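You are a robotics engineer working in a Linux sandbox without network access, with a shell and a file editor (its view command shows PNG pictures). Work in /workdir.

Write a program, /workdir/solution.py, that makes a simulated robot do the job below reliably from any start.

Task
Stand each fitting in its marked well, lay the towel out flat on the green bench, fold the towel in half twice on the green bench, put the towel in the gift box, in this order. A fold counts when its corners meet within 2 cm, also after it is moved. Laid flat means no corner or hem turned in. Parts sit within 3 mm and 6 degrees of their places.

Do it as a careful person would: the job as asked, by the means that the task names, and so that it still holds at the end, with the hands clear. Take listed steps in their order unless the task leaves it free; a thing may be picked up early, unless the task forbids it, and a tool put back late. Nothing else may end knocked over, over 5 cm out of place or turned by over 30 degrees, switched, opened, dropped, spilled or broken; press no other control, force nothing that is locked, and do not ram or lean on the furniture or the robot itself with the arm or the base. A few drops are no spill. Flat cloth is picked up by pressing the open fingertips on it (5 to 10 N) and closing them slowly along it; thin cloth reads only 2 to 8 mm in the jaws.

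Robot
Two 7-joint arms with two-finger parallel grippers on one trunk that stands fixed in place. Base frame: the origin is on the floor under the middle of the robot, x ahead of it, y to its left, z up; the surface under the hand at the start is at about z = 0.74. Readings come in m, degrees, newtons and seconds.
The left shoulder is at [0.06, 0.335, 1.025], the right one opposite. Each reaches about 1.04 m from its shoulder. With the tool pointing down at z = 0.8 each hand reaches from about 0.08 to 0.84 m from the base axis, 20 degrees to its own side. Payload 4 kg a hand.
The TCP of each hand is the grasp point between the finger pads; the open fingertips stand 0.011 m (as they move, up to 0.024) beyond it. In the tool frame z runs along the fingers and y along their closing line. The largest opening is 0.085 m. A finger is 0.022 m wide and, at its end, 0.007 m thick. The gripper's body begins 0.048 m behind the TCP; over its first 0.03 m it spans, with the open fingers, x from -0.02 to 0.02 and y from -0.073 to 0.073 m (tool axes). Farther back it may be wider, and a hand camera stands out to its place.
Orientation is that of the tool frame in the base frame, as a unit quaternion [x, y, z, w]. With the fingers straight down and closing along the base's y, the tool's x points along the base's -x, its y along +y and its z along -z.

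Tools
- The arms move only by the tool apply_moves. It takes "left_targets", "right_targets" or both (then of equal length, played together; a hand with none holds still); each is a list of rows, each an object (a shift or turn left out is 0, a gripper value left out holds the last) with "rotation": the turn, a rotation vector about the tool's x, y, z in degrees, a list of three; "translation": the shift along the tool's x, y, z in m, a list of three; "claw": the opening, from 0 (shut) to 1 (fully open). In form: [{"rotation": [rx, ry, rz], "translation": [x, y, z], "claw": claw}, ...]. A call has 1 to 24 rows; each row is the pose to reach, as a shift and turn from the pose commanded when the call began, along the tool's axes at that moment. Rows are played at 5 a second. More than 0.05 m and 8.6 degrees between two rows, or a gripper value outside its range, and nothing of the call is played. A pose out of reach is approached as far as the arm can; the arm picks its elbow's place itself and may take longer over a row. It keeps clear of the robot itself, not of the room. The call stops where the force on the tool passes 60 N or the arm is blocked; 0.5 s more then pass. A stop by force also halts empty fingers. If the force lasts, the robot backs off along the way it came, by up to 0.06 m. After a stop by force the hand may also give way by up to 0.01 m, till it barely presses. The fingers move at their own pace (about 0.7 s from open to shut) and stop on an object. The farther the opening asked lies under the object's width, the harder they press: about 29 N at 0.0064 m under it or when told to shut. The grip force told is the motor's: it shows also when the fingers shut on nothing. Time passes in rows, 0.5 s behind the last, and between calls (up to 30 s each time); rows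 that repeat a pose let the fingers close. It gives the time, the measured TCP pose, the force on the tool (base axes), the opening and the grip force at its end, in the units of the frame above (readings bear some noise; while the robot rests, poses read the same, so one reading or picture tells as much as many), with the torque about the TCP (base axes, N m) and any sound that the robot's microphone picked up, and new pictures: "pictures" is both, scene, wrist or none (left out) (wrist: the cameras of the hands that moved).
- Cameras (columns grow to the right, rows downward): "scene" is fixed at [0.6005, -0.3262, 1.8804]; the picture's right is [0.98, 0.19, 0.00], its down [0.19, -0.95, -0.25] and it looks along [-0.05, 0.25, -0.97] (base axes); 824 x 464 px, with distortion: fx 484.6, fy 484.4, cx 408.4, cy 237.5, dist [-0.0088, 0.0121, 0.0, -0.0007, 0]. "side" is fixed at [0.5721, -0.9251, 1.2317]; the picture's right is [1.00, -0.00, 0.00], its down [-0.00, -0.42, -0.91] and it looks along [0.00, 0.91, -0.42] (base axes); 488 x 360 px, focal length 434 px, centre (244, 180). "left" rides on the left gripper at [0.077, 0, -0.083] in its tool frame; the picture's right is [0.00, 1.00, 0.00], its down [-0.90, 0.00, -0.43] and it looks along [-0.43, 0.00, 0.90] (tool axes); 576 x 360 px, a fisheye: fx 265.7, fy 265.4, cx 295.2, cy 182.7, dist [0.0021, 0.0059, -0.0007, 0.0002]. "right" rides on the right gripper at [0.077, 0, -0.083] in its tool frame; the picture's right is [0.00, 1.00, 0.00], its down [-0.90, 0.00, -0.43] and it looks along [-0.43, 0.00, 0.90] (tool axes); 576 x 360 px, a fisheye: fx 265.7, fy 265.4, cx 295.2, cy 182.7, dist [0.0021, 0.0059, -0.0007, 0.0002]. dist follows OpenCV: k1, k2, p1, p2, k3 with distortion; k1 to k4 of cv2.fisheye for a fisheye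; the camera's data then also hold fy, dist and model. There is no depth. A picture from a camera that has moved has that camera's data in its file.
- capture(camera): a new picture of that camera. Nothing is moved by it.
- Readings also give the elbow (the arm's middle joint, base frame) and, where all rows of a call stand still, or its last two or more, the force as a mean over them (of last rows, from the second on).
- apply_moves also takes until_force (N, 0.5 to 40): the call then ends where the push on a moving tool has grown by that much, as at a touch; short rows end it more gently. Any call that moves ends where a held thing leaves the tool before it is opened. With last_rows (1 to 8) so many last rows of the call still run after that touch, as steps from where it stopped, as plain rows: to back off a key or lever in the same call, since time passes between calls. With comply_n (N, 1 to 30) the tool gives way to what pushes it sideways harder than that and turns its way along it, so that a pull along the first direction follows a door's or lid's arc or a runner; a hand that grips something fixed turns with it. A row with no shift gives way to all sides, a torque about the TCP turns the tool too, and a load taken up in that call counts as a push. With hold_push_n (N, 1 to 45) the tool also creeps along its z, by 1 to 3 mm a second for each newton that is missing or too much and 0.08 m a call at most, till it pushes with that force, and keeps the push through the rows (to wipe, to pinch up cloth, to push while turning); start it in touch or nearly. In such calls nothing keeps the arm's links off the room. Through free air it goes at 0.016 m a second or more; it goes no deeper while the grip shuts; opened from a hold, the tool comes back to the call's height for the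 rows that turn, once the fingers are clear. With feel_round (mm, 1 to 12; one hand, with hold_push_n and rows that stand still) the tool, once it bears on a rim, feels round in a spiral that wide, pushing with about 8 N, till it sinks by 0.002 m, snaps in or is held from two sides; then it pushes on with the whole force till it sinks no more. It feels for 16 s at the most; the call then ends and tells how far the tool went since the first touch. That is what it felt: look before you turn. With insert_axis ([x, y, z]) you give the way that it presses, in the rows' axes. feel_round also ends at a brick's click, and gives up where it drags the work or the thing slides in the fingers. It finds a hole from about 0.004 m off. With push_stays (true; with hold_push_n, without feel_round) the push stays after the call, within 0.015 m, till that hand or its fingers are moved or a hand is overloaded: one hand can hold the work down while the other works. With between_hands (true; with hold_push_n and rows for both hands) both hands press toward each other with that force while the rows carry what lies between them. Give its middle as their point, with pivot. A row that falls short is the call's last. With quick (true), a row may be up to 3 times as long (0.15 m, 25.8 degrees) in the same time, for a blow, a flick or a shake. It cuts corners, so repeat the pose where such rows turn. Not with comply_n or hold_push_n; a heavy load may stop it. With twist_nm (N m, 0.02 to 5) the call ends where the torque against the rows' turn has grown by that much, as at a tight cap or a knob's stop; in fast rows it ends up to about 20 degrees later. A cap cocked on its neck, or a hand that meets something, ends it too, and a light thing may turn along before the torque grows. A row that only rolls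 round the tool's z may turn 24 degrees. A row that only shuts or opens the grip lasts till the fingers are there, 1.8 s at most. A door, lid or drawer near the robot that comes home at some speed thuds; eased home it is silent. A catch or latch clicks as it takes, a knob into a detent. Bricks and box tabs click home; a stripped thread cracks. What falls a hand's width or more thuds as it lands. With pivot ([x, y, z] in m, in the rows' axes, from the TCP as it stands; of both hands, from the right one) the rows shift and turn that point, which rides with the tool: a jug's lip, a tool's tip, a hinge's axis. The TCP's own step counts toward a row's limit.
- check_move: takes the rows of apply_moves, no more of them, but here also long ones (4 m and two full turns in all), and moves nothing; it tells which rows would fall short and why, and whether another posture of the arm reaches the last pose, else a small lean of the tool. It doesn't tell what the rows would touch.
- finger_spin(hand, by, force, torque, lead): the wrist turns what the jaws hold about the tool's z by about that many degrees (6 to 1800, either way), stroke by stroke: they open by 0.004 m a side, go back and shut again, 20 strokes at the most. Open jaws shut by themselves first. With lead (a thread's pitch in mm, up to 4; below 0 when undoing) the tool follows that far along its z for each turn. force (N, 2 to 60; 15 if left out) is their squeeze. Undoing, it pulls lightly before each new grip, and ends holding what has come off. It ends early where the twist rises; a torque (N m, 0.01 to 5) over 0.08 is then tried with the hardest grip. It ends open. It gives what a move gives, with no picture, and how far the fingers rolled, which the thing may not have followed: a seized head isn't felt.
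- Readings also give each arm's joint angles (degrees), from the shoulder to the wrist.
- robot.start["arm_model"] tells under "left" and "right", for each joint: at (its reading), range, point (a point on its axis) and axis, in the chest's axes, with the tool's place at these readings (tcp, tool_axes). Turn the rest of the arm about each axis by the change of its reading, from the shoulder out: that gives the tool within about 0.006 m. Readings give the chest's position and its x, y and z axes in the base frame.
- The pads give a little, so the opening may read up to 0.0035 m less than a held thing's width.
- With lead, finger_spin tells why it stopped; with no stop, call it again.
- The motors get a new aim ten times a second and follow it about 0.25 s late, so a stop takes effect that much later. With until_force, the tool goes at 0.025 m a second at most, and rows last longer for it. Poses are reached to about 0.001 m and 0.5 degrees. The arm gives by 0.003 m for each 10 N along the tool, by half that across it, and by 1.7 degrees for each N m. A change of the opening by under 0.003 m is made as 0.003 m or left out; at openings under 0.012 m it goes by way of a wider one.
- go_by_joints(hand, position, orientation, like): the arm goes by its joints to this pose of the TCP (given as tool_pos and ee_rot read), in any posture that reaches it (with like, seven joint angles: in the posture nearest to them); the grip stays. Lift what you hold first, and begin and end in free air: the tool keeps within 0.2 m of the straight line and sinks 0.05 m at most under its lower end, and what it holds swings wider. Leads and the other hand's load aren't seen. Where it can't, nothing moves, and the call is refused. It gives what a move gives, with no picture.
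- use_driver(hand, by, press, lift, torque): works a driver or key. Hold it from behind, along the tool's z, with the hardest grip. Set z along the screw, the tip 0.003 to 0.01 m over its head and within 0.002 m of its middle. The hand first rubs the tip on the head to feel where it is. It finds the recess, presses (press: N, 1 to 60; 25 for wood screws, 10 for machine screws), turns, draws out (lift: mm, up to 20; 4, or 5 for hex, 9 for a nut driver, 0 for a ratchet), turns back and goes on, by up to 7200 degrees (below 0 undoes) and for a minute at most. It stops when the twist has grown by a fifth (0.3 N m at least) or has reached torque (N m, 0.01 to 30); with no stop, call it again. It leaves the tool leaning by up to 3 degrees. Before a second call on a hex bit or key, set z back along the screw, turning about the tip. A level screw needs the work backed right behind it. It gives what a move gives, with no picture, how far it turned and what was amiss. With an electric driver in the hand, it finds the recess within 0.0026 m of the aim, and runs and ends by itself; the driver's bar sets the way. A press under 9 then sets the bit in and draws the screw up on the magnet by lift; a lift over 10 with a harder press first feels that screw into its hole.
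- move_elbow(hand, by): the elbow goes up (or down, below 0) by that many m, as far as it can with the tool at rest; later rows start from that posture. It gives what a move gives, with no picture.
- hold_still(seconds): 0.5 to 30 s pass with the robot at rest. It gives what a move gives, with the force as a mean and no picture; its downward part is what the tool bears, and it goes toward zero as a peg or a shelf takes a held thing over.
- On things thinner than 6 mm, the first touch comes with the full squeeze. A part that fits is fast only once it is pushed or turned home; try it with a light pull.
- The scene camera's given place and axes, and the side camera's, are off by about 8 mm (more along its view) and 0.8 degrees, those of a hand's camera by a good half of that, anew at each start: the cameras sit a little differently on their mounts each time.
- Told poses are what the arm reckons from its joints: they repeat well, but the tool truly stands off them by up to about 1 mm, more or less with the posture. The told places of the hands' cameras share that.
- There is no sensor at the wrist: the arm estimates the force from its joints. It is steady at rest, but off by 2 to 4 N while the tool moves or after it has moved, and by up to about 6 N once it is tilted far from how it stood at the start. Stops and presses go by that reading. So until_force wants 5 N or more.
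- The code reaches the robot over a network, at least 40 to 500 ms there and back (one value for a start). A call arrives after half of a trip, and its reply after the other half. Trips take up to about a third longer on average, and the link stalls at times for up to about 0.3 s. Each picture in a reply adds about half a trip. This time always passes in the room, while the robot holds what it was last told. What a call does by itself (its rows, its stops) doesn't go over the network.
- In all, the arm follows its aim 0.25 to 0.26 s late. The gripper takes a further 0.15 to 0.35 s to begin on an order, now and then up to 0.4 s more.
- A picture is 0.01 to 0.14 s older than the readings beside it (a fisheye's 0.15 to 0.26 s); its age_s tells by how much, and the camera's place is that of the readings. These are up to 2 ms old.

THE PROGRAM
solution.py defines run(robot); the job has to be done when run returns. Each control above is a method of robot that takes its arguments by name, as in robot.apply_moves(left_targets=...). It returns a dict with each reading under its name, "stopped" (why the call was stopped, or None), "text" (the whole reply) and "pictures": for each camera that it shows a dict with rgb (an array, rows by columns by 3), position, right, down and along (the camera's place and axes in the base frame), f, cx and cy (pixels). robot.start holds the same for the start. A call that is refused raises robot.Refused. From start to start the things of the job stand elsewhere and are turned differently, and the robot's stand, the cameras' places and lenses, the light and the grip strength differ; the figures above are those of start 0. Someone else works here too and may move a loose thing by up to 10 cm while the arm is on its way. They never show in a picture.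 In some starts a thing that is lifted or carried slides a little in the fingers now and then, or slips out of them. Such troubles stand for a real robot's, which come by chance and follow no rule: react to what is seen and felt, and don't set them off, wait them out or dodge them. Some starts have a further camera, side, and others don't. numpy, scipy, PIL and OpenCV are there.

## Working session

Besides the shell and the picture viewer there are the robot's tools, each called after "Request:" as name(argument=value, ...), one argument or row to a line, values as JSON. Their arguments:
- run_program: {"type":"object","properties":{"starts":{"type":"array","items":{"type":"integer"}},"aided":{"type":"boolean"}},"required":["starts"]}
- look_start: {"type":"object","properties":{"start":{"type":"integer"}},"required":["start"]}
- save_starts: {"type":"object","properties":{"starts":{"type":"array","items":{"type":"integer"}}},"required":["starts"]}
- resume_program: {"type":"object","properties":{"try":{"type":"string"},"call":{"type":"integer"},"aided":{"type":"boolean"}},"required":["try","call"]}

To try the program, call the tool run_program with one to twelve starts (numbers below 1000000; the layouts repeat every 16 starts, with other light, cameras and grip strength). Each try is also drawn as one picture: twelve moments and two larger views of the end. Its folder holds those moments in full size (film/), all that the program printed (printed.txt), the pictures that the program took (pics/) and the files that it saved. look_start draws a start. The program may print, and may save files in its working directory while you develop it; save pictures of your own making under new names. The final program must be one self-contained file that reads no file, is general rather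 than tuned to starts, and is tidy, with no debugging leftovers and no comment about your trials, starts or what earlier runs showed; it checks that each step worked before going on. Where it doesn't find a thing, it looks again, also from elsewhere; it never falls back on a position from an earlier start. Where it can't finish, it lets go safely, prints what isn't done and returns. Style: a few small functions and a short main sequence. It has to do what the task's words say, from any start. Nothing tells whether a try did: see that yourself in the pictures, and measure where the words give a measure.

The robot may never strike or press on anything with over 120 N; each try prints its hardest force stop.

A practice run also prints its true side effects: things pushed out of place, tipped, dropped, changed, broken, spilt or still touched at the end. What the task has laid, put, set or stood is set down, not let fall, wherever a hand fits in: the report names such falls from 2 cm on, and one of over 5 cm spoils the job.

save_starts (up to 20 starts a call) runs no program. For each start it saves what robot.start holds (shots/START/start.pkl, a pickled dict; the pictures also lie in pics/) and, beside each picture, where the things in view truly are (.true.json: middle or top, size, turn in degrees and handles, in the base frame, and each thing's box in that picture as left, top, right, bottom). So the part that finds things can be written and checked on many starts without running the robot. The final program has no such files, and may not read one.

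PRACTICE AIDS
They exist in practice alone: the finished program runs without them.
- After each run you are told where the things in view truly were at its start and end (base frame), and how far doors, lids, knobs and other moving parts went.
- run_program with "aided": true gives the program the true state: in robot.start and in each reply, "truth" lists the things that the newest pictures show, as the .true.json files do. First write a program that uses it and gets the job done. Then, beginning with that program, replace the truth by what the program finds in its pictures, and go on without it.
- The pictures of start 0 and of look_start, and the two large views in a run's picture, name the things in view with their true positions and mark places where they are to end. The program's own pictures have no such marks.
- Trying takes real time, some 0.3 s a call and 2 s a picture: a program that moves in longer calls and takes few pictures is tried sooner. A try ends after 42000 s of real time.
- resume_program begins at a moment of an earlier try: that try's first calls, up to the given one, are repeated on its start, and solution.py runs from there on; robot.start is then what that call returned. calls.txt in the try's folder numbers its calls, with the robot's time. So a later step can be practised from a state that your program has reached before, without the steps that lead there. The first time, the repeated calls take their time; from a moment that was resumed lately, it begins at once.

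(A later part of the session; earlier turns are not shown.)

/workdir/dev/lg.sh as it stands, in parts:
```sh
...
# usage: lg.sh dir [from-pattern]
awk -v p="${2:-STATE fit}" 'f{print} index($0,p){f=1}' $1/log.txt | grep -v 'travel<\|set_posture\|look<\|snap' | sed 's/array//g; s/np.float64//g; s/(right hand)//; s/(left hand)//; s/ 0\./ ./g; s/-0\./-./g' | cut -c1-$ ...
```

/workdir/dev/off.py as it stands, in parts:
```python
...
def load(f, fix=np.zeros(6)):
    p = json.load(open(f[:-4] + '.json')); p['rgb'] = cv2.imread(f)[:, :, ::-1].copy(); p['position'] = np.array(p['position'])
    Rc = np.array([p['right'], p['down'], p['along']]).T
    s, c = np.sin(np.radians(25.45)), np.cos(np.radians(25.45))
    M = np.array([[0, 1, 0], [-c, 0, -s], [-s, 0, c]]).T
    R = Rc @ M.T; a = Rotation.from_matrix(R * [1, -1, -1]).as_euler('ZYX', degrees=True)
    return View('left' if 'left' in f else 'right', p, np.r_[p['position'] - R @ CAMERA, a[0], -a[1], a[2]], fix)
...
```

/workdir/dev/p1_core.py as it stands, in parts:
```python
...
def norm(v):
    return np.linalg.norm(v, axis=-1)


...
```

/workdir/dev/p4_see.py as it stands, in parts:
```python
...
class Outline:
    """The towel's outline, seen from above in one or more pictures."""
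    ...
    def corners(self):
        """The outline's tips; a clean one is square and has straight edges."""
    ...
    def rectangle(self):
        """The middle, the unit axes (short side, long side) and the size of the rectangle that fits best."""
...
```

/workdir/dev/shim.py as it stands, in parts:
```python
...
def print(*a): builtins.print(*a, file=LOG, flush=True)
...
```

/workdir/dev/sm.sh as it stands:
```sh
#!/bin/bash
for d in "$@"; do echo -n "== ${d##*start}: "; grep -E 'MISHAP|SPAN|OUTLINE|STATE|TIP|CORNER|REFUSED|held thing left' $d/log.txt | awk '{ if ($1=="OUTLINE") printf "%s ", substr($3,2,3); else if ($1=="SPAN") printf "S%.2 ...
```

```bash
cd /workdir/runs; for s in 0 12 2 13 10; do echo "== $s"; awk '/STATE flat/{f=1;print last} /^      T/{last=$0} f{print} /STATE fold1/{exit}' 011_start$s/log.txt | grep -v 'travel<\|set_posture\|look<\|snap' | sed 's/ 0\./ ./g; s/-0\./-./g' | cut -c1-135; done
```

```text
== 0
      T [[.368 .42 .744] [.635 .422 .743] [.64 .027 .743] [.376 .023 .743]] .98 .749
STATE flat 353
355 723s(4) pinch<fold_lengthwise L .5067 .3949 .7982 h-90 t0 r-0 w40.4 F1,-1,0  
356 725s(17) pinch<fold_lengthwise L .5084 .3954 .7663 h-89 t0 r0 w40.4 F0,-1,2 !9 (left hand): the force on the tool changed by as muc
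357 729s(49) pinch<fold_lengthwise L .5093 .3979 .7676 h-89 t0 r0 w4.0 F-0,-3,7  
      T [[.391 .427 .745] [.626 .425 .743] [.64 .027 .743] [.369 .03 .743]] .95 .758
358 730s(14) pinch<fold_lengthwise L .5087 .3995 .7719 h-89 t-0 r0 w4.0 F1,-1,-0  
      T [[.391 .427 .745] [.627 .425 .743] [.64 .027 .743] [.368 .031 .743]] .95 .762
360 736s(23) pinch<fold_lengthwise R .5129 .0500 .7974 h-89 t-0 r0 w40.4 F1,-0,-1  
361 738s(34) pinch<fold_lengthwise R .5130 .0500 .7667 h-89 t-0 r0 w40.4 F1,-0,1 !9 (right hand): the force on the tool changed by as m
      T [[.391 .427 .745] [.627 .425 .743] [.64 .027 .743] [.369 .031 .743]] .95 .763
362 748s(169) pinch<fold_lengthwise R .5134 .0476 .7677 h-89 t0 r0 w6.0 F-1,0,7  
      T [[.389 .423 .745] [.629 .422 .743] [.622 .023 .743] [.395 .027 .743]] .92 .763
363 749s(21) pinch<fold_lengthwise R .5128 .0455 .7710 h-90 t0 r-0 w4.0 F-1,2,-0  
      T [[.389 .422 .745] [.63 .419 .743] [.619 .021 .743] [.395 .026 .743]] .9 .763
364 754s(50) carry<lay L .6056 .4030 .9486 h-90 t0 r0 w4.0 F-0,-2,0 R .6025 .0446 .9476 h-91 t-6 r8 w4.0 F-2,1,0  
      T [[.598 .423 .802] [.61 .419 .802] [.602 .023 .816] [.589 .039 .801]] .11 .939
      T [[.596 .423 .802] [.607 .419 .802] [.603 .023 .815] [.59 .039 .801]] .11 .939
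      T [[.596 .423 .802] [.608 .419 .802] [.602 .023 .815] [.59 .039 .801]] .11 .939
367 759s(53) carry<lay L .4097 .4034 .7764 h-90 t-0 r0 w4.0 F2,-2,1 R .4102 .0455 .7741 h-90 t-0 r0 w4.0 F-0,-0,0  
      T [[.522 .425 .743] [.532 .418 .746] [.515 .021 .75] [.527 .031 .743]] .47 .766
370 762s(18) release<fold_lengthwise L .4093 .4038 .7753 h-90 t-0 r0 w30.0 F1,-1,0 R .4107 .0454 .7742 h-90 t-0 r-0 w30.0 F-1,-0,-0  
      T [[.529 .42 .743] [.54 .413 .746] [.523 .025 .75] [.534 .036 .743]] .5 .761
371 764s(10) lift<release L .4093 .4041 .8651 h-90 t-0 r-0 w30.0 F1,0,-1 R .4105 .0458 .8638 h-90 t-0 r-0 w30.0 F0,-1,0  
      T [[.529 .42 .743] [.539 .413 .746] [.523 .025 .751] [.534 .036 .744]] .51 .773
OUTLINE area .511 c [0.4683 .2218] ang -1 size [0.1373 .4006] [([0.401, .022], 95, 1), ([0.53, .02], 92, 1), ([0.542, .417], 92, 1), ([
STATE fold1 378
== 12
      T [[.31 -.019 .743] [.575 -.023 .758] [.586 .37 .743] [.31 .368 .744]] 1.0 .758
STATE flat 250
252 479s(3) pinch<fold_lengthwise L .4522 .3451 .7982 h-90 t-0 r0 w39.5 F1,-1,1  
253 481s(10) pinch<fold_lengthwise L .4527 .3460 .7669 h-90 t-0 r-0 w39.5 F-2,-0,4 !9 (left hand): the force on the tool changed by as 
254 486s(41) pinch<fold_lengthwise L .4524 .3490 .7684 h-90 t0 r0 w4.2 F-1,-2,7  
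      T [[.31 -.017 .743] [.581 -.015 .758] [.564 .379 .743] [.334 .378 .744]] .96 .758
255 487s(8) pinch<fold_lengthwise L .4521 .3498 .7738 h-90 t-0 r0 w4.2 F1,-1,1  
      T [[.31 -.017 .743] [.582 -.014 .758] [.562 .38 .743] [.335 .379 .744]] .95 .761
257 493s(18) pinch<fold_lengthwise R .4488 -.0014 .7987 h-90 t0 r-0 w39.9 F-0,-0,-0  
258 496s(19) pinch<fold_lengthwise R .4501 .0001 .7669 h-90 t-0 r0 w39.9 F1,-0,2 !9 (right hand): the force on the tool changed by as m
      T [[.31 -.017 .743] [.582 -.013 .758] [.562 .38 .743] [.335 .379 .744]] .95 .761
259 500s(46) pinch<fold_lengthwise R .4494 -.0012 .7683 h-90 t-0 r0 w4.6 F-0,1,7  
      T [[.329 -.019 .743] [.563 -.015 .757] [.562 .379 .743] [.335 .378 .745]] .9 .761
260 501s(9) pinch<fold_lengthwise R .4485 -.0043 .7723 h-90 t0 r-0 w4.6 F1,0,-0  
      T [[.328 -.019 .743] [.564 -.016 .757] [.562 .377 .743] [.335 .377 .745]] .9 .762
261 505s(38) carry<lay L .6054 .3531 .9476 h-89 t0 r0 w4.2 F-1,-3,-0 R .6060 -.0032 .9492 h-89 t0 r-0 w4.6 F0,2,-2  
      T [[.602 -.02 .803] [.63 -.011 .809] [.589 .375 .819] [.585 .373 .803]] .09 .939
      T [[.601 -.02 .803] [.631 -.01 .81] [.59 .376 .819] [.586 .373 .803]] .09 .939
      T [[.601 -.02 .803] [.629 -.01 .809] [.59 .376 .819] [.586 .373 .803]] .09 .939
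264 510s(45) carry<lay L .4100 .3537 .7766 h-89 t0 r0 w4.2 F2,-3,2 R .4111 -.0035 .7751 h-89 t0 r0 w4.6 F1,1,3  
      T [[.523 -.02 .745] [.529 -.013 .763] [.52 .381 .747] [.523 .377 .743]] .49 .764
267 512s(14) release<fold_lengthwise L .4100 .3537 .7756 h-89 t-0 r0 w30.0 F0,0,1 R .4102 -.0040 .7742 h-89 t0 r0 w30.4 F-0,-0,1  
      T [[.533 -.015 .744] [.539 -.007 .763] [.521 .38 .747] [.524 .375 .743]] .5 .763
268 513s(7) lift<release L .4105 .3537 .8666 h-89 t-0 r-0 w30.0 F0,-2,-1 R .4105 -.0042 .8642 h-89 t-0 r0 w30.4 F0,-0,-0  
      T [[.533 -.015 .745] [.539 -.007 .763] [.521 .38 .747] [.524 .375 .743]] .51 .763
OUTLINE area .517 c [0.4674 .1795] ang 3 size [0.1379 .3988] [([0.407, -.031], 83, 1), ([0.545, -.012], 94, 1), ([0.522, .382], 92, 1),
STATE fold1 275
== 2
      T [[.571 .373 .743] [.295 .361 .745] [.325 .004 .743] [.587 -.02 .743]] .98 .758
STATE flat 251
253 483s(2) pinch<fold_lengthwise L .4382 .3437 .7978 h-87 t-0 r0 w40.4 F-1,-2,3  
254 485s(7) pinch<fold_lengthwise L .4384 .3436 .7666 h-87 t-0 r0 w40.8 F-3,-1,5 !9 (left hand): the force on the tool changed by as mu
      T [[.571 .373 .743] [.296 .361 .745] [.325 .004 .743] [.587 -.02 .743]] .98 .758
255 493s(41) pinch<fold_lengthwise L .4387 .3463 .7681 h-87 t0 r-0 w6.4 F-3,-2,7  
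      T [[.554 .381 .743] [.314 .37 .744] [.317 -.013 .744] [.592 -.015 .743]] .96 .757
256 494s(5) pinch<fold_lengthwise L .4381 .3474 .7731 h-87 t-0 r-0 w6.0 F-2,1,-0  
      T [[.556 .382 .743] [.314 .37 .744] [.316 -.014 .743] [.592 -.014 .743]] .96 .762
      T [[.556 .382 .743] [.315 .371 .744] [.316 -.014 .743] [.592 -.014 .743]] .96 .763
258 499s(11) pinch<fold_lengthwise R .4528 .0098 .7978 h-87 t-0 r0 w40.4 F-1,-0,1  
259 501s(17) pinch<fold_lengthwise R .4539 .0096 .7668 h-87 t-0 r0 w40.4 F-2,-2,0 !9 (right hand): the force on the tool changed by as 
      T [[.556 .382 .743] [.315 .371 .744] [.317 -.014 .743] [.592 -.014 .743]] .96 .763
260 505s(30) pinch<fold_lengthwise R .4542 .0086 .7675 h-87 t-1 r0 w4.8 F-2,2,7  
      T [[.559 .38 .743] [.315 .371 .744] [.334 -.02 .743] [.573 -.018 .743]] .91 .763
261 506s(9) pinch<fold_lengthwise R .4537 .0060 .7716 h-87 t0 r-0 w4.4 F-1,1,-3  
      T [[.559 .377 .743] [.315 .37 .744] [.333 -.021 .743] [.573 -.02 .743]] .92 .763
262 510s(49) carry<lay L .6060 .3473 .9476 h-89 t-0 r-0 w6.0 F-2,-1,2 R .6057 .0022 .9476 h-90 t0 r-0 w4.4 F-1,0,-1  
      T [[.609 .369 .8] [.592 .371 .801] [.606 -.016 .801] [.616 -.024 .8]] .08 .937
      T [[.608 .369 .8] [.592 .371 .801] [.605 -.016 .801] [.615 -.024 .8]] .08 .937
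      T [[.608 .369 .8] [.592 .371 .801] [.604 -.016 .801] [.614 -.024 .8]] .08 .937
265 515s(50) carry<lay L .4103 .3474 .7747 h-89 t-0 r-0 w6.0 F-0,0,1 R .4108 .0034 .7753 h-90 t-0 r0 w4.8 F2,-1,3  
      T [[.533 .372 .748] [.527 .372 .743] [.52 -.021 .746] [.532 -.026 .749]] .49 .765
      T [[.533 .372 .748] [.527 .372 .743] [.52 -.021 .746] [.533 -.026 .749]] .49 .766
268 516s(12) release<fold_lengthwise L .4105 .3474 .7747 h-89 t-0 r-0 w30.0 F-0,1,1 R .4108 .0033 .7743 h-90 t-0 r0 w29.6 F1,-0,-0  
      T [[.539 .368 .748] [.533 .368 .743] [.531 -.016 .746] [.544 -.02 .749]] .52 .759
269 518s(8) lift<release L .4096 .3472 .8648 h-89 t-0 r0 w30.0 F-2,-2,1 R .4105 .0032 .8648 h-90 t-0 r0 w29.6 F-1,-1,-2  
      T [[.539 .368 .748] [.533 .369 .743] [.531 -.016 .745] [.544 -.02 .749]] .53 .759
OUTLINE area .508 c [0.4726 .1735] ang 1 size [0.136 .396] [([0.407, -.032], 83, 1), ([0.544, -.022], 88, 1), ([0.538, .368], 92, 1), (
STATE fold1 276
== 13
      T [[.374 .027 .744] [.638 .034 .746] [.638 .423 .743] [.363 .422 .744]] .99 .75
STATE flat 447
449 878s(4) pinch<fold_lengthwise L .5041 .3997 .7979 h-78 t-0 r0 w40.5 F-0,0,-0  
450 880s(9) pinch<fold_lengthwise L .5044 .3991 .7669 h-78 t-0 r0 w40.5 F1,1,2 !9 (left hand): the force on the tool changed by as much
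      T [[.374 .027 .744] [.638 .034 .746] [.638 .423 .743] [.363 .421 .744]] .99 .75
451 884s(25) pinch<fold_lengthwise L .5049 .4018 .7684 h-78 t0 r0 w4.1 F0,-1,6  
      T [[.366 .037 .744] [.639 .034 .746] [.62 .43 .743] [.386 .428 .743]] .95 .757
452 885s(8) pinch<fold_lengthwise L .5039 .4028 .7728 h-78 t-0 r-0 w4.1 F1,0,-1  
      T [[.366 .038 .744] [.639 .035 .746] [.621 .43 .743] [.386 .428 .743]] .95 .761
      T [[.366 .038 .744] [.639 .035 .746] [.622 .43 .743] [.386 .428 .743]] .95 .761
454 892s(20) pinch<fold_lengthwise R .5087 .0559 .7977 h-78 t-0 r0 w40.5 F3,-2,-1  
455 894s(16) pinch<fold_lengthwise R .5087 .0546 .7669 h-78 t0 r0 w40.5 F2,-0,4 !9 (right hand): the force on the tool changed by as mu
456 898s(28) pinch<fold_lengthwise R .5082 .0523 .7676 h-78 t-0 r0 w3.2 F0,0,7  
      T [[.386 .034 .743] [.624 .031 .746] [.622 .427 .743] [.386 .428 .743]] .9 .761
457 899s(7) pinch<fold_lengthwise R .5076 .0506 .7707 h-78 t0 r-0 w2.7 F2,-1,1  
      T [[.388 .033 .743] [.628 .033 .746] [.622 .428 .743] [.386 .428 .743]] .92 .761
458 903s(38) carry<lay L .6054 .4041 .9476 h-79 t-0 r0 w4.1 F0,0,-2 R .6036 .0450 .9483 h-79 t-4 r9 w2.4 F-0,1,-0  
      T [[.604 .033 .804] [.633 .041 .814] [.605 .426 .801] [.596 .427 .799]] .12 .941
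      T [[.604 .033 .804] [.634 .042 .814] [.6 .426 .801] [.592 .426 .799]] .11 .941
      T [[.603 .034 .804] [.632 .042 .813] [.603 .426 .801] [.595 .426 .799]] .11 .94
461 909s(30) carry<lay L .4108 .4037 .7760 h-79 t0 r0 w4.1 F2,0,2 R .4095 .0470 .7748 h-78 t-0 r0 w2.4 F2,0,0  
      T [[.524 .033 .743] [.531 .037 .751] [.53 .432 .747] [.522 .429 .743]] .5 .772
      T [[.524 .033 .743] [.531 .037 .751] [.53 .432 .747] [.521 .429 .743]] .5 .772
      T [[.524 .033 .743] [.532 .037 .751] [.53 .432 .747] [.522 .429 .743]] .5 .772
464 911s(11) release<fold_lengthwise L .4107 .4037 .7750 h-79 t0 r0 w29.9 F2,0,0 R .4098 .0469 .7748 h-78 t-0 r0 w30.4 F1,0,-0  
      T [[.525 .034 .743] [.533 .038 .751] [.54 .427 .747] [.531 .424 .743]] .5 .774
465 912s(6) lift<release L .4106 .4035 .8655 h-79 t0 r0 w29.9 F0,0,-1 R .4094 .0477 .8648 h-78 t-0 r0 w30.4 F2,-1,1  
      T [[.526 .034 .743] [.534 .038 .751] [.54 .427 .747] [.531 .424 .743]] .5 .775
OUTLINE area .500 c [0.4732 .2341] ang -1 size [0.1369 .3916] [([0.413, .037], 105, 1), ([0.531, .038], 94, 1), ([0.54, .429], 91, 1), 
STATE fold1 472
== 10
      T [[.578 .47 .743] [.302 .463 .748] [.308 .075 .743] [.582 .076 .743]] 1.0 .748
STATE flat 519
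522 990s(3) pinch<fold_lengthwise L .4450 .4446 .7975 h-89 t-0 r-0 w40.5 F1,-2,1  
523 992s(9) pinch<fold_lengthwise L .4458 .4433 .7671 h-89 t-0 r-0 w40.5 F-3,-3,4 !9 (left hand): the force on the tool changed by as m
524 1001s(103) pinch<fold_lengthwise L .4456 .4468 .7682 h-89 t0 r0 w5.3 F-1,-4,7  
      T [[.564 .479 .743] [.324 .473 .746] [.307 .083 .743] [.583 .082 .743]] .95 .754
525 1002s(10) pinch<fold_lengthwise L .4454 .4482 .7743 h-89 t0 r-0 w5.3 F-1,-1,2  
      T [[.562 .481 .743] [.324 .475 .746] [.307 .084 .743] [.584 .084 .743]] .95 .76
527 1008s(17) pinch<fold_lengthwise R .4491 .0984 .7990 h-89 t-0 r0 w39.6 F-2,1,1  
      T [[.562 .481 .743] [.324 .475 .746] [.307 .084 .743] [.583 .084 .743]] .95 .76
528 1010s(19) pinch<fold_lengthwise R .4499 .0992 .7667 h-89 t-0 r0 w39.6 F-2,1,2 !9 (right hand): the force on the tool changed by as 
      T [[.562 .481 .743] [.324 .475 .746] [.307 .084 .743] [.584 .085 .743]] .95 .76
529 1019s(100) pinch<fold_lengthwise R .4502 .0973 .7681 h-89 t-1 r0 w4.4 F-2,2,7  
      T [[.564 .477 .743] [.324 .471 .748] [.329 .078 .743] [.564 .08 .743]] .92 .76
530 1020s(7) pinch<fold_lengthwise R .4493 .0949 .7703 h-89 t0 r-0 w3.9 F-0,3,0  
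      T [[.564 .475 .743] [.324 .47 .748] [.33 .077 .743] [.562 .078 .743]] .91 .76
531 1025s(34) carry<lay L .6055 .4536 .9478 h-90 t0 r0 w5.3 F-1,-4,0 R .6033 .0955 .9475 h-90 t-6 r8 w3.9 F-2,3,-0  
      T [[.598 .467 .802] [.589 .472 .8] [.614 .084 .805] [.626 .096 .806]] .13 .935
      T [[.6 .467 .801] [.592 .472 .8] [.614 .084 .804] [.628 .095 .807]] .13 .934
      T [[.598 .467 .802] [.589 .472 .8] [.613 .084 .804] [.625 .096 .806]] .13 .934
534 1030s(28) carry<lay L .4102 .4537 .7760 h-90 t0 r0 w5.3 F0,-4,2 R .4102 .0981 .7762 h-90 t-0 r0 w3.9 F-1,2,2  
      T [[.532 .473 .745] [.525 .477 .743] [.525 .082 .743] [.527 .079 .748]] .47 .766
537 1032s(9) release<fold_lengthwise L .4101 .4543 .7751 h-90 t0 r0 w29.9 F0,-1,1 R .4099 .0966 .7751 h-90 t-0 r-0 w29.9 F-0,2,0  
      T [[.538 .469 .745] [.532 .473 .743] [.535 .089 .743] [.538 .086 .748]] .5 .757
538 1033s(7) lift<release L .4099 .4535 .8657 h-90 t0 r0 w29.9 F0,-0,-0 R .4103 .0971 .8652 h-90 t-0 r0 w29.9 F-0,2,-3  
OUTLINE area .503 c [0.4698 .2809] ang -0 size [0.1371 .3934] [([0.402, .081], 86, 1), ([0.539, .086], 92, 1), ([0.54, .473], 93, 1), (
STATE fold1 545
```

```bash
cd /workdir/runs; cat /tmp/c1.py | head -30; cat > /tmp/g2.py <<'E'
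exec(open('/workdir/dev/off.py').read())
import re
def T(l): return np.array([float(x) for x in re.findall(r'-?\d*\.\d+|-?\d+\.',l.split(']]')[0])]).reshape(4,3)
for d in sys.argv[1:]:
    if not os.path.exists(d+'/flat.pkl'): continue
    s=pickle.load(open(d+'/flat.pkl','rb')); n=s['call']
    fs=[f for f in sorted(glob.glob(d+'/v/*_left.png')) if int(os.path.basename(f)[:3])<=n][-2:]
    o=Outline([load(f,s['fix']['left']) for f in fs],s['bench'])
    L=open(d+'/log.txt').read().splitlines(); i=[k for k,l in enumerate(L) if l.startswith('STATE flat')][0]
    flat=T([l for l in L[:i] if l.startswith('      T')][-1])
    j=[k for k,l in enumerate(L) if k>i and re.search('pinch<fold_lengthwise R',l)]
    if not j: continue
    rel=T([l for l in L[:j[0]] if l.startswith('      T')][-1])
    centre,(across,length),size=o.rectangle(); across=across*np.sign(across[0]); length=length*np.sign(length[1])
    cs=np.array([c.point for c in o.corners() if c.clean]); out=d+' size %s '%(size*1000).round()
    own=(o.line-centre)@np.array([across,length]).T
    for side,tr in ((1,flat),(-1,rel)):
        tc=tr[((tr[:,:2]-centre)@length*side)>0][:,:2]; t=(tc.mean(0)-centre)@across
        c=(cs[(cs-centre)@length*side>0].mean(0)-centre)@across
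        def mid(a,b): 
            m=(own[:,1]*side>a)&(own[:,1]*side<b); return (np.median(own[m&(own[:,0]>0),0])+np.median(own[m&(own[:,0]<0),0]))/2
        m1,m2=mid(.06,.15),mid(.12,.18); far=(mid(.03,.16)-mid(-.16,-.03))/2*.2/.095+(mid(.03,.16)+mid(-.16,-.03))/2
        out+='| edge %.0f err corner %4.1f rect %4.1f mid %4.1f %4.1f extrap %4.1f '%(norm(tc[0]-tc[1])*1e3,(c-t)*1e3,-t*1e3,(m1-t)*1e3,(m2-t)*1e3,(far-t)*1e3)
    print(out)
E
python3 /tmp/g2.py 011_start* 008_start* 007_start*
```

```text
exec(open('/workdir/dev/off.py').read())
ims=[]
for d in sys.argv[1:]:
    L=open(d+'/log.txt').read().splitlines(); last=[]; S=pickle.load(open(d+'/fit.pkl','rb')); b=S['bench']; st=int(d.split('start')[-1])
    g=Grid((b[0,0],b[1,1]-.6),(b[0,0]+.52,b[1,1]),.0024)
    for l in L:
        if 'PIC' in l and 'look' in l: last.append(int(l.split()[0]))
        if l.startswith('OUTLINE area') and .38<float(l.split()[2])<.9 and not 'flat' in ''.join(x for x in L[:L.index(l)] if x.startswith('STATE')):
            V=[load(glob.glob(d+'/v/%03d_*t.png'%n)[0],S['fix']['left']) for n in last[-2:]]; o=Outline(V,b)
            im=up(V[0].colours(g.xy,CLOTH_Z)*1.15); cv2.putText(im,'%d:%d'%(st,last[-1]),(3,14),0,.5,(255,255,255),1)
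            px=lambda p:tuple(int(x) for x in (np.array(im.shape[:2])-1-(p-g.low)/g.cell)[::-1])
            for c in o.corners(): cv2.circle(im,px(c.point),4,(0,160,0) if c.clean else (0,0,255),1)
            for a,c in itertools.combinations(o.corners(),2):
                line=c.point-a.point
                if .33<norm(line)<.425 and abs(line[1])>.24:
                    h=o.hem(a.point,c.point); cv2.putText(im,'%d'%(h*100),px(a.point+line*.5),0,.5,(255,0,0),2 if h>.7 else 1); cv2.line(im,px(a.point+line*.25),px(a.point+line*.4),(255,0,0),1)
            ims.append(im)
cols=7; h,w=np.min([i.shape[:2] for i in ims],0); M=np.zeros((h*((len(ims)+cols-1)//cols),w*cols,3),np.uint8)
for k,i in enumerate(ims): M[k//cols*h:k//cols*h+h,k%cols*w:k%cols*w+w]=i[:h,:w]
cv2.imwrite('/tmp/o.png',M)
011_start0 size [275. 386.] | edge 267 err corner  1.8 rect -3.7 mid -3.8 -0.4 extrap -4.3 | edge 272 err corner  4.8 rect -1.2 mid -0.3  2.3 extrap  0.0 
011_start10 size [272. 392.] | edge 276 err corner 136.4 rect  2.9 mid  2.5  1.0 extrap  2.4 | edge 277 err corner  0.3 rect  4.8 mid  5.1  2.8 extrap  5.4 
011_start12 size [271. 392.] | edge 276 err corner  0.2 rect  3.2 mid  3.3  2.4 extrap  3.6 | edge 272 err corner -0.6 rect  5.2 mid  4.5  2.1 extrap  5.0 
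011_start13 size [270. 384.] | edge 275 err corner -0.5 rect -3.5 mid -3.1 -2.0 extrap -4.9 | edge 273 err corner  1.9 rect -5.5 mid -4.7 -1.0 extrap -4.3 
011_start2 size [267. 388.] | edge 276 err corner  0.0 rect  5.4 mid  4.4  2.1 extrap  4.4 | edge 276 err corner -3.5 rect  5.8 mid  5.3  2.7 extrap  6.6 
008_start0 size [273. 387.] | edge 270 err corner  3.8 rect -4.2 mid -3.4 -0.5 extrap -4.1 | edge 272 err corner  2.4 rect -5.6 mid -5.0 -1.1 extrap -5.5 
008_start1 size [272. 385.] | edge 269 err corner -0.4 rect -6.3 mid -5.5 -1.9 extrap -6.1 | edge 276 err corner  3.5 rect -3.5 mid -3.2 -0.5 extrap -3.2 
008_start14 size [269. 387.] | edge 267 err corner  0.8 rect -4.5 mid -4.1 -0.6 extrap -5.5 | edge 276 err corner  3.5 rect -3.9 mid -3.4 -0.8 extrap -3.4 
008_start15 size [273. 390.] | edge 272 err corner 137.5 rect  8.0 mid  7.0  6.2 extrap  6.2 | edge 275 err corner -1.3 rect  0.5 mid  0.3 -0.5 extrap  1.8 
008_start7 size [271. 390.] | edge 275 err corner  0.0 rect  4.0 mid  4.5  1.7 extrap  5.3 | edge 276 err corner -3.2 rect  4.1 mid  3.0  0.5 extrap  3.1 
008_start8 size [271. 390.] | edge 277 err corner  0.1 rect  2.8 mid  2.6  1.2 extrap  3.1 | edge 274 err corner -3.6 rect  3.2 mid  1.7 -0.2 extrap  2.1 
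007_start12 size [274. 376.] | edge 274 err corner -0.7 rect -9.2 mid -9.4 -6.0 extrap -12.6 | edge 270 err corner  5.3 rect -5.5 mid -2.0  2.0 extrap -0.4 
007_start6 size [274. 380.] | edge 268 err corner  1.1 rect -1.7 mid -2.1  0.7 extrap -4.1 | edge 269 err corner  6.5 rect -1.9 mid  1.3  4.2 extrap  1.4 
```

```bash
cd /workdir/runs; tail -3 014_start2/log.txt | cut -c1-200; grep -c . 014_start2/log.txt; grep "^True\|^False" 014_start2/log.txt; ../dev/sm.sh 011_start*; grep -h "OUTLINE\|^      T" 011_start4/log.txt | grep -B1 OUTLINE | cut -c1-210 | tail -24
```

```text
False
386 0s(2) snap  PIC
387 0s(1) snap  PIC
170
False
== 0: T T [the strainer wasn't picked up] [the hook wasn't picked up] <fit 161> .19 T S0.23 S0.20 S0.38 S0.39 .66 C C .95 C C .99 <flat 353> .51 <fold1 378> .27 <fold2 397> .27 
== 10: T T [the strainer wasn't picked up] <fit 116> .22 T S0.17 S0.28 S0.35 S0.40 .51 C C .91 T S0.39 S0.35 S0.38 S0.37 .52 T {slip 367 pinch<pinch_tip} C .88 T S0.38 S0.40 .61 C C .97 C C .99 <flat 519> .50 <fold1 545> .26 <fold2 564> .26 
== 11: <fit 90> .22 T S0.45 .42 T [a move would leave an arm no room] .49 T S0.44 .42 T S0.43 .32 T S0.43 .37 T {slip 255 pinch<pinch_tip} S0.44 .39 T S0.40 S0.39 S0.37 S0.37 .64 C C .97 C C [the pinch took no cloth] .96 T C .91 T C .93 
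== 12: T T {slip 105 draw_into_reach<set_upright} [the hook wasn't picked up] <fit 128> .18 T S0.22 [a move would leave an arm no room] .31 T S0.41 .47 C C .98 <flat 250> .51 <fold1 275> .26 <fold2 295> .27 
== 13: T T [the hook didn't get into its well] <fit 166> .18 T S0.25 [a move would leave an arm no room] .19 T S0.31 [a move would leave an arm no room] .27 T S0.30 S0.36 S0.38 S0.39 .48 C T {slip 373 pinch<pinch_tip} .79 C T .84 C C .97 <flat 447> .50 <fold1 472> .25 <fold2 491> .27 
== 2: T T <fit 127> .18 T S0.21 [a move would leave an arm no room] .29 T S0.41 .58 C C .96 <flat 251> .50 <fold1 276> .25 <fold2 296> .26 
== 3: T T [the plug didn't get into its well] <fit 147> .18 T S0.19 S0.24 S0.42 .54 T S0.32 S0.32 S0.36 S0.34 .52 T S0.42 .52 T S0.39 S0.36 S0.37 S0.37 .56 
== 4: T T <fit 138> .19 T [the hanging corner wasn't caught] .18 T S0.18 [a move would leave an arm no room] .22 T S0.43 .58 C C .94 T C .93 C C .98 T C .94 C C .99 T S0.36 [a move would leave an arm no room] .21 T S0.24 [a move would leave an arm no room] .28 
== 5: {slip 46 pick_fitting<stand_fitting} [the strainer wasn't picked up] <fit 99> .22 T S0.44 .62 T S0.40 S0.39 S0.38 S0.37 .57 T S0.37 S0.33 S0.42 .59 C C .53 T S0.43 .58 T S0.44 .42 T {slip 443 pinch<pinch_tip} S0.39 [a move would leave an arm no room] .23 T S0.31 S0.39 S0.41 .59 
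== 6: T T {slip 57 stand_fitting<stand_fittings} [the plug didn't get into its well] [the strainer didn't get into its well] <fit 176> .20 T S0.28 [a move would leave an arm no room] .20 T S0.26 [a move would leave an arm no room] .21 T S0.24 [a move would leave an arm no room] .20 T S0.28 [the towel left a hand] .32 T S0.43 .41 T {slip 398 pinch<pinch_tip} C [a move would leave an arm no room] .40 T {slip 419 pinch<pinch_tip} [a move would leave an arm no room] .40 T {slip 436 pinch<pinch_tip} [a move would leave an arm no room] .40 T S0.43 .41 
== 7: T T [the strainer didn't get into its well] <fit 172> .19 T S0.45 .43 T [a move would leave an arm no room] .41 T S0.44 .40 C T .82 C T {slip 302 pinch<pinch_tip} .87 C T .83 C T .79 C T .83 T S0.34 S0.39 S0.38 S0.39 .49 
== 9: T T <fit 118> .18 T S0.22 S0.38 S0.38 S0.39 .56 C C .60 C C .60 T C .62 C C .97 T S0.37 S0.36 S0.39 .60 C T .87 T S0.44 .60 
--
      T [[.424 .244 .746] [.612 .411 .761] [.417 .125 .743] [.649 -.02 .752]] 0.59 0.775
OUTLINE area 0.585 c [0.5415 0.1906] ang 9 size [0.1851 0.3622] [([0.653, -0.02], 83, 1), ([0.606, 0.432], 41, 0), ([0.426, 0.244], 93, 1), ([0.419, 0.127], 96, 1)]
--
      T [[.307 .359 .743] [.561 .354 .764] [.563 -.016 .743] [.293 .0 .745]] 0.95 0.764
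OUTLINE area 0.942 c [0.4504 0.1813] ang -2 size [0.2698 0.3744] [([0.294, 0.002], 81, 1), ([0.562, -0.014], 96, 1), ([0.583, 0.354], 118, 0), ([0.313, 0.36], 58, 0)]
--
      T [[.385 .386 .743] [.624 .364 .765] [.656 .022 .743] [.384 -.007 .745]] 0.93 0.765
OUTLINE area 0.937 c [0.5055 0.1945] ang 0 size [0.2676 0.3751] [([0.385, -0.005], 91, 1), ([0.651, 0.023], 97, 1), ([0.655, 0.368], 89, 1), ([0.389, 0.387], 95, 1)]
--
      T [[.309 .372 .743] [.56 .357 .764] [.583 -.015 .743] [.312 -.017 .743]] 1.0 0.764
OUTLINE area 0.987 c [0.45   0.1821] ang -0 size [0.2731 0.3908] [([0.313, -0.016], 90, 1), ([0.579, -0.012], 99, 1), ([0.583, 0.359], 117, 0), ([0.37, 0.377], 162, 0), ([0.316, 0.373], 50, 0)]
--
      T [[.384 .382 .743] [.621 .358 .767] [.653 .012 .743] [.383 -.01 .743]] 0.93 0.767
OUTLINE area 0.940 c [0.5049 0.1886] ang -0 size [0.2674 0.3752] [([0.385, -0.008], 95, 1), ([0.646, 0.011], 97, 1), ([0.648, 0.364], 84, 0), ([0.387, 0.381], 96, 1)]
--
      T [[.298 .348 .743] [.551 .346 .764] [.592 -.021 .743] [.321 -.04 .743]] 1.0 0.764
OUTLINE area 0.993 c [0.4476 0.1658] ang 3 size [0.2732 0.3909] [([0.326, -0.04], 99, 1), ([0.588, -0.02], 97, 1), ([0.573, 0.348], 118, 0), ([0.3, 0.348], 95, 1)]
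--
      T [[.484 .223 .743] [.431 .138 .748] [.446 .222 .749] [.432 .165 .757]] 0.21 0.798
OUTLINE area 0.212 c [0.4929 0.1782] ang -80 size [0.1436 0.165 ] [([0.413, 0.099], 91, 1), ([0.566, 0.123], 122, 0), ([0.585, 0.179], 145, 0), ([0.57, 0.236], 130, 0), ([0.515, 0.267], 126, 0), ([0.427, 0.247]
--
      T [[.459 .038 .743] [.453 .062 .744] [.49 .317 .758] [.491 .26 .754]] 0.28 0.798
OUTLINE area 0.282 c [0.4984 0.1844] ang -5 size [0.1001 0.2898] [([0.438, 0.023], 92, 1), ([0.525, 0.043], 119, 0), ([0.577, 0.231], 126, 0), ([0.469, 0.342], 73, 1), ([0.451, 0.26], 136, 0)]
```

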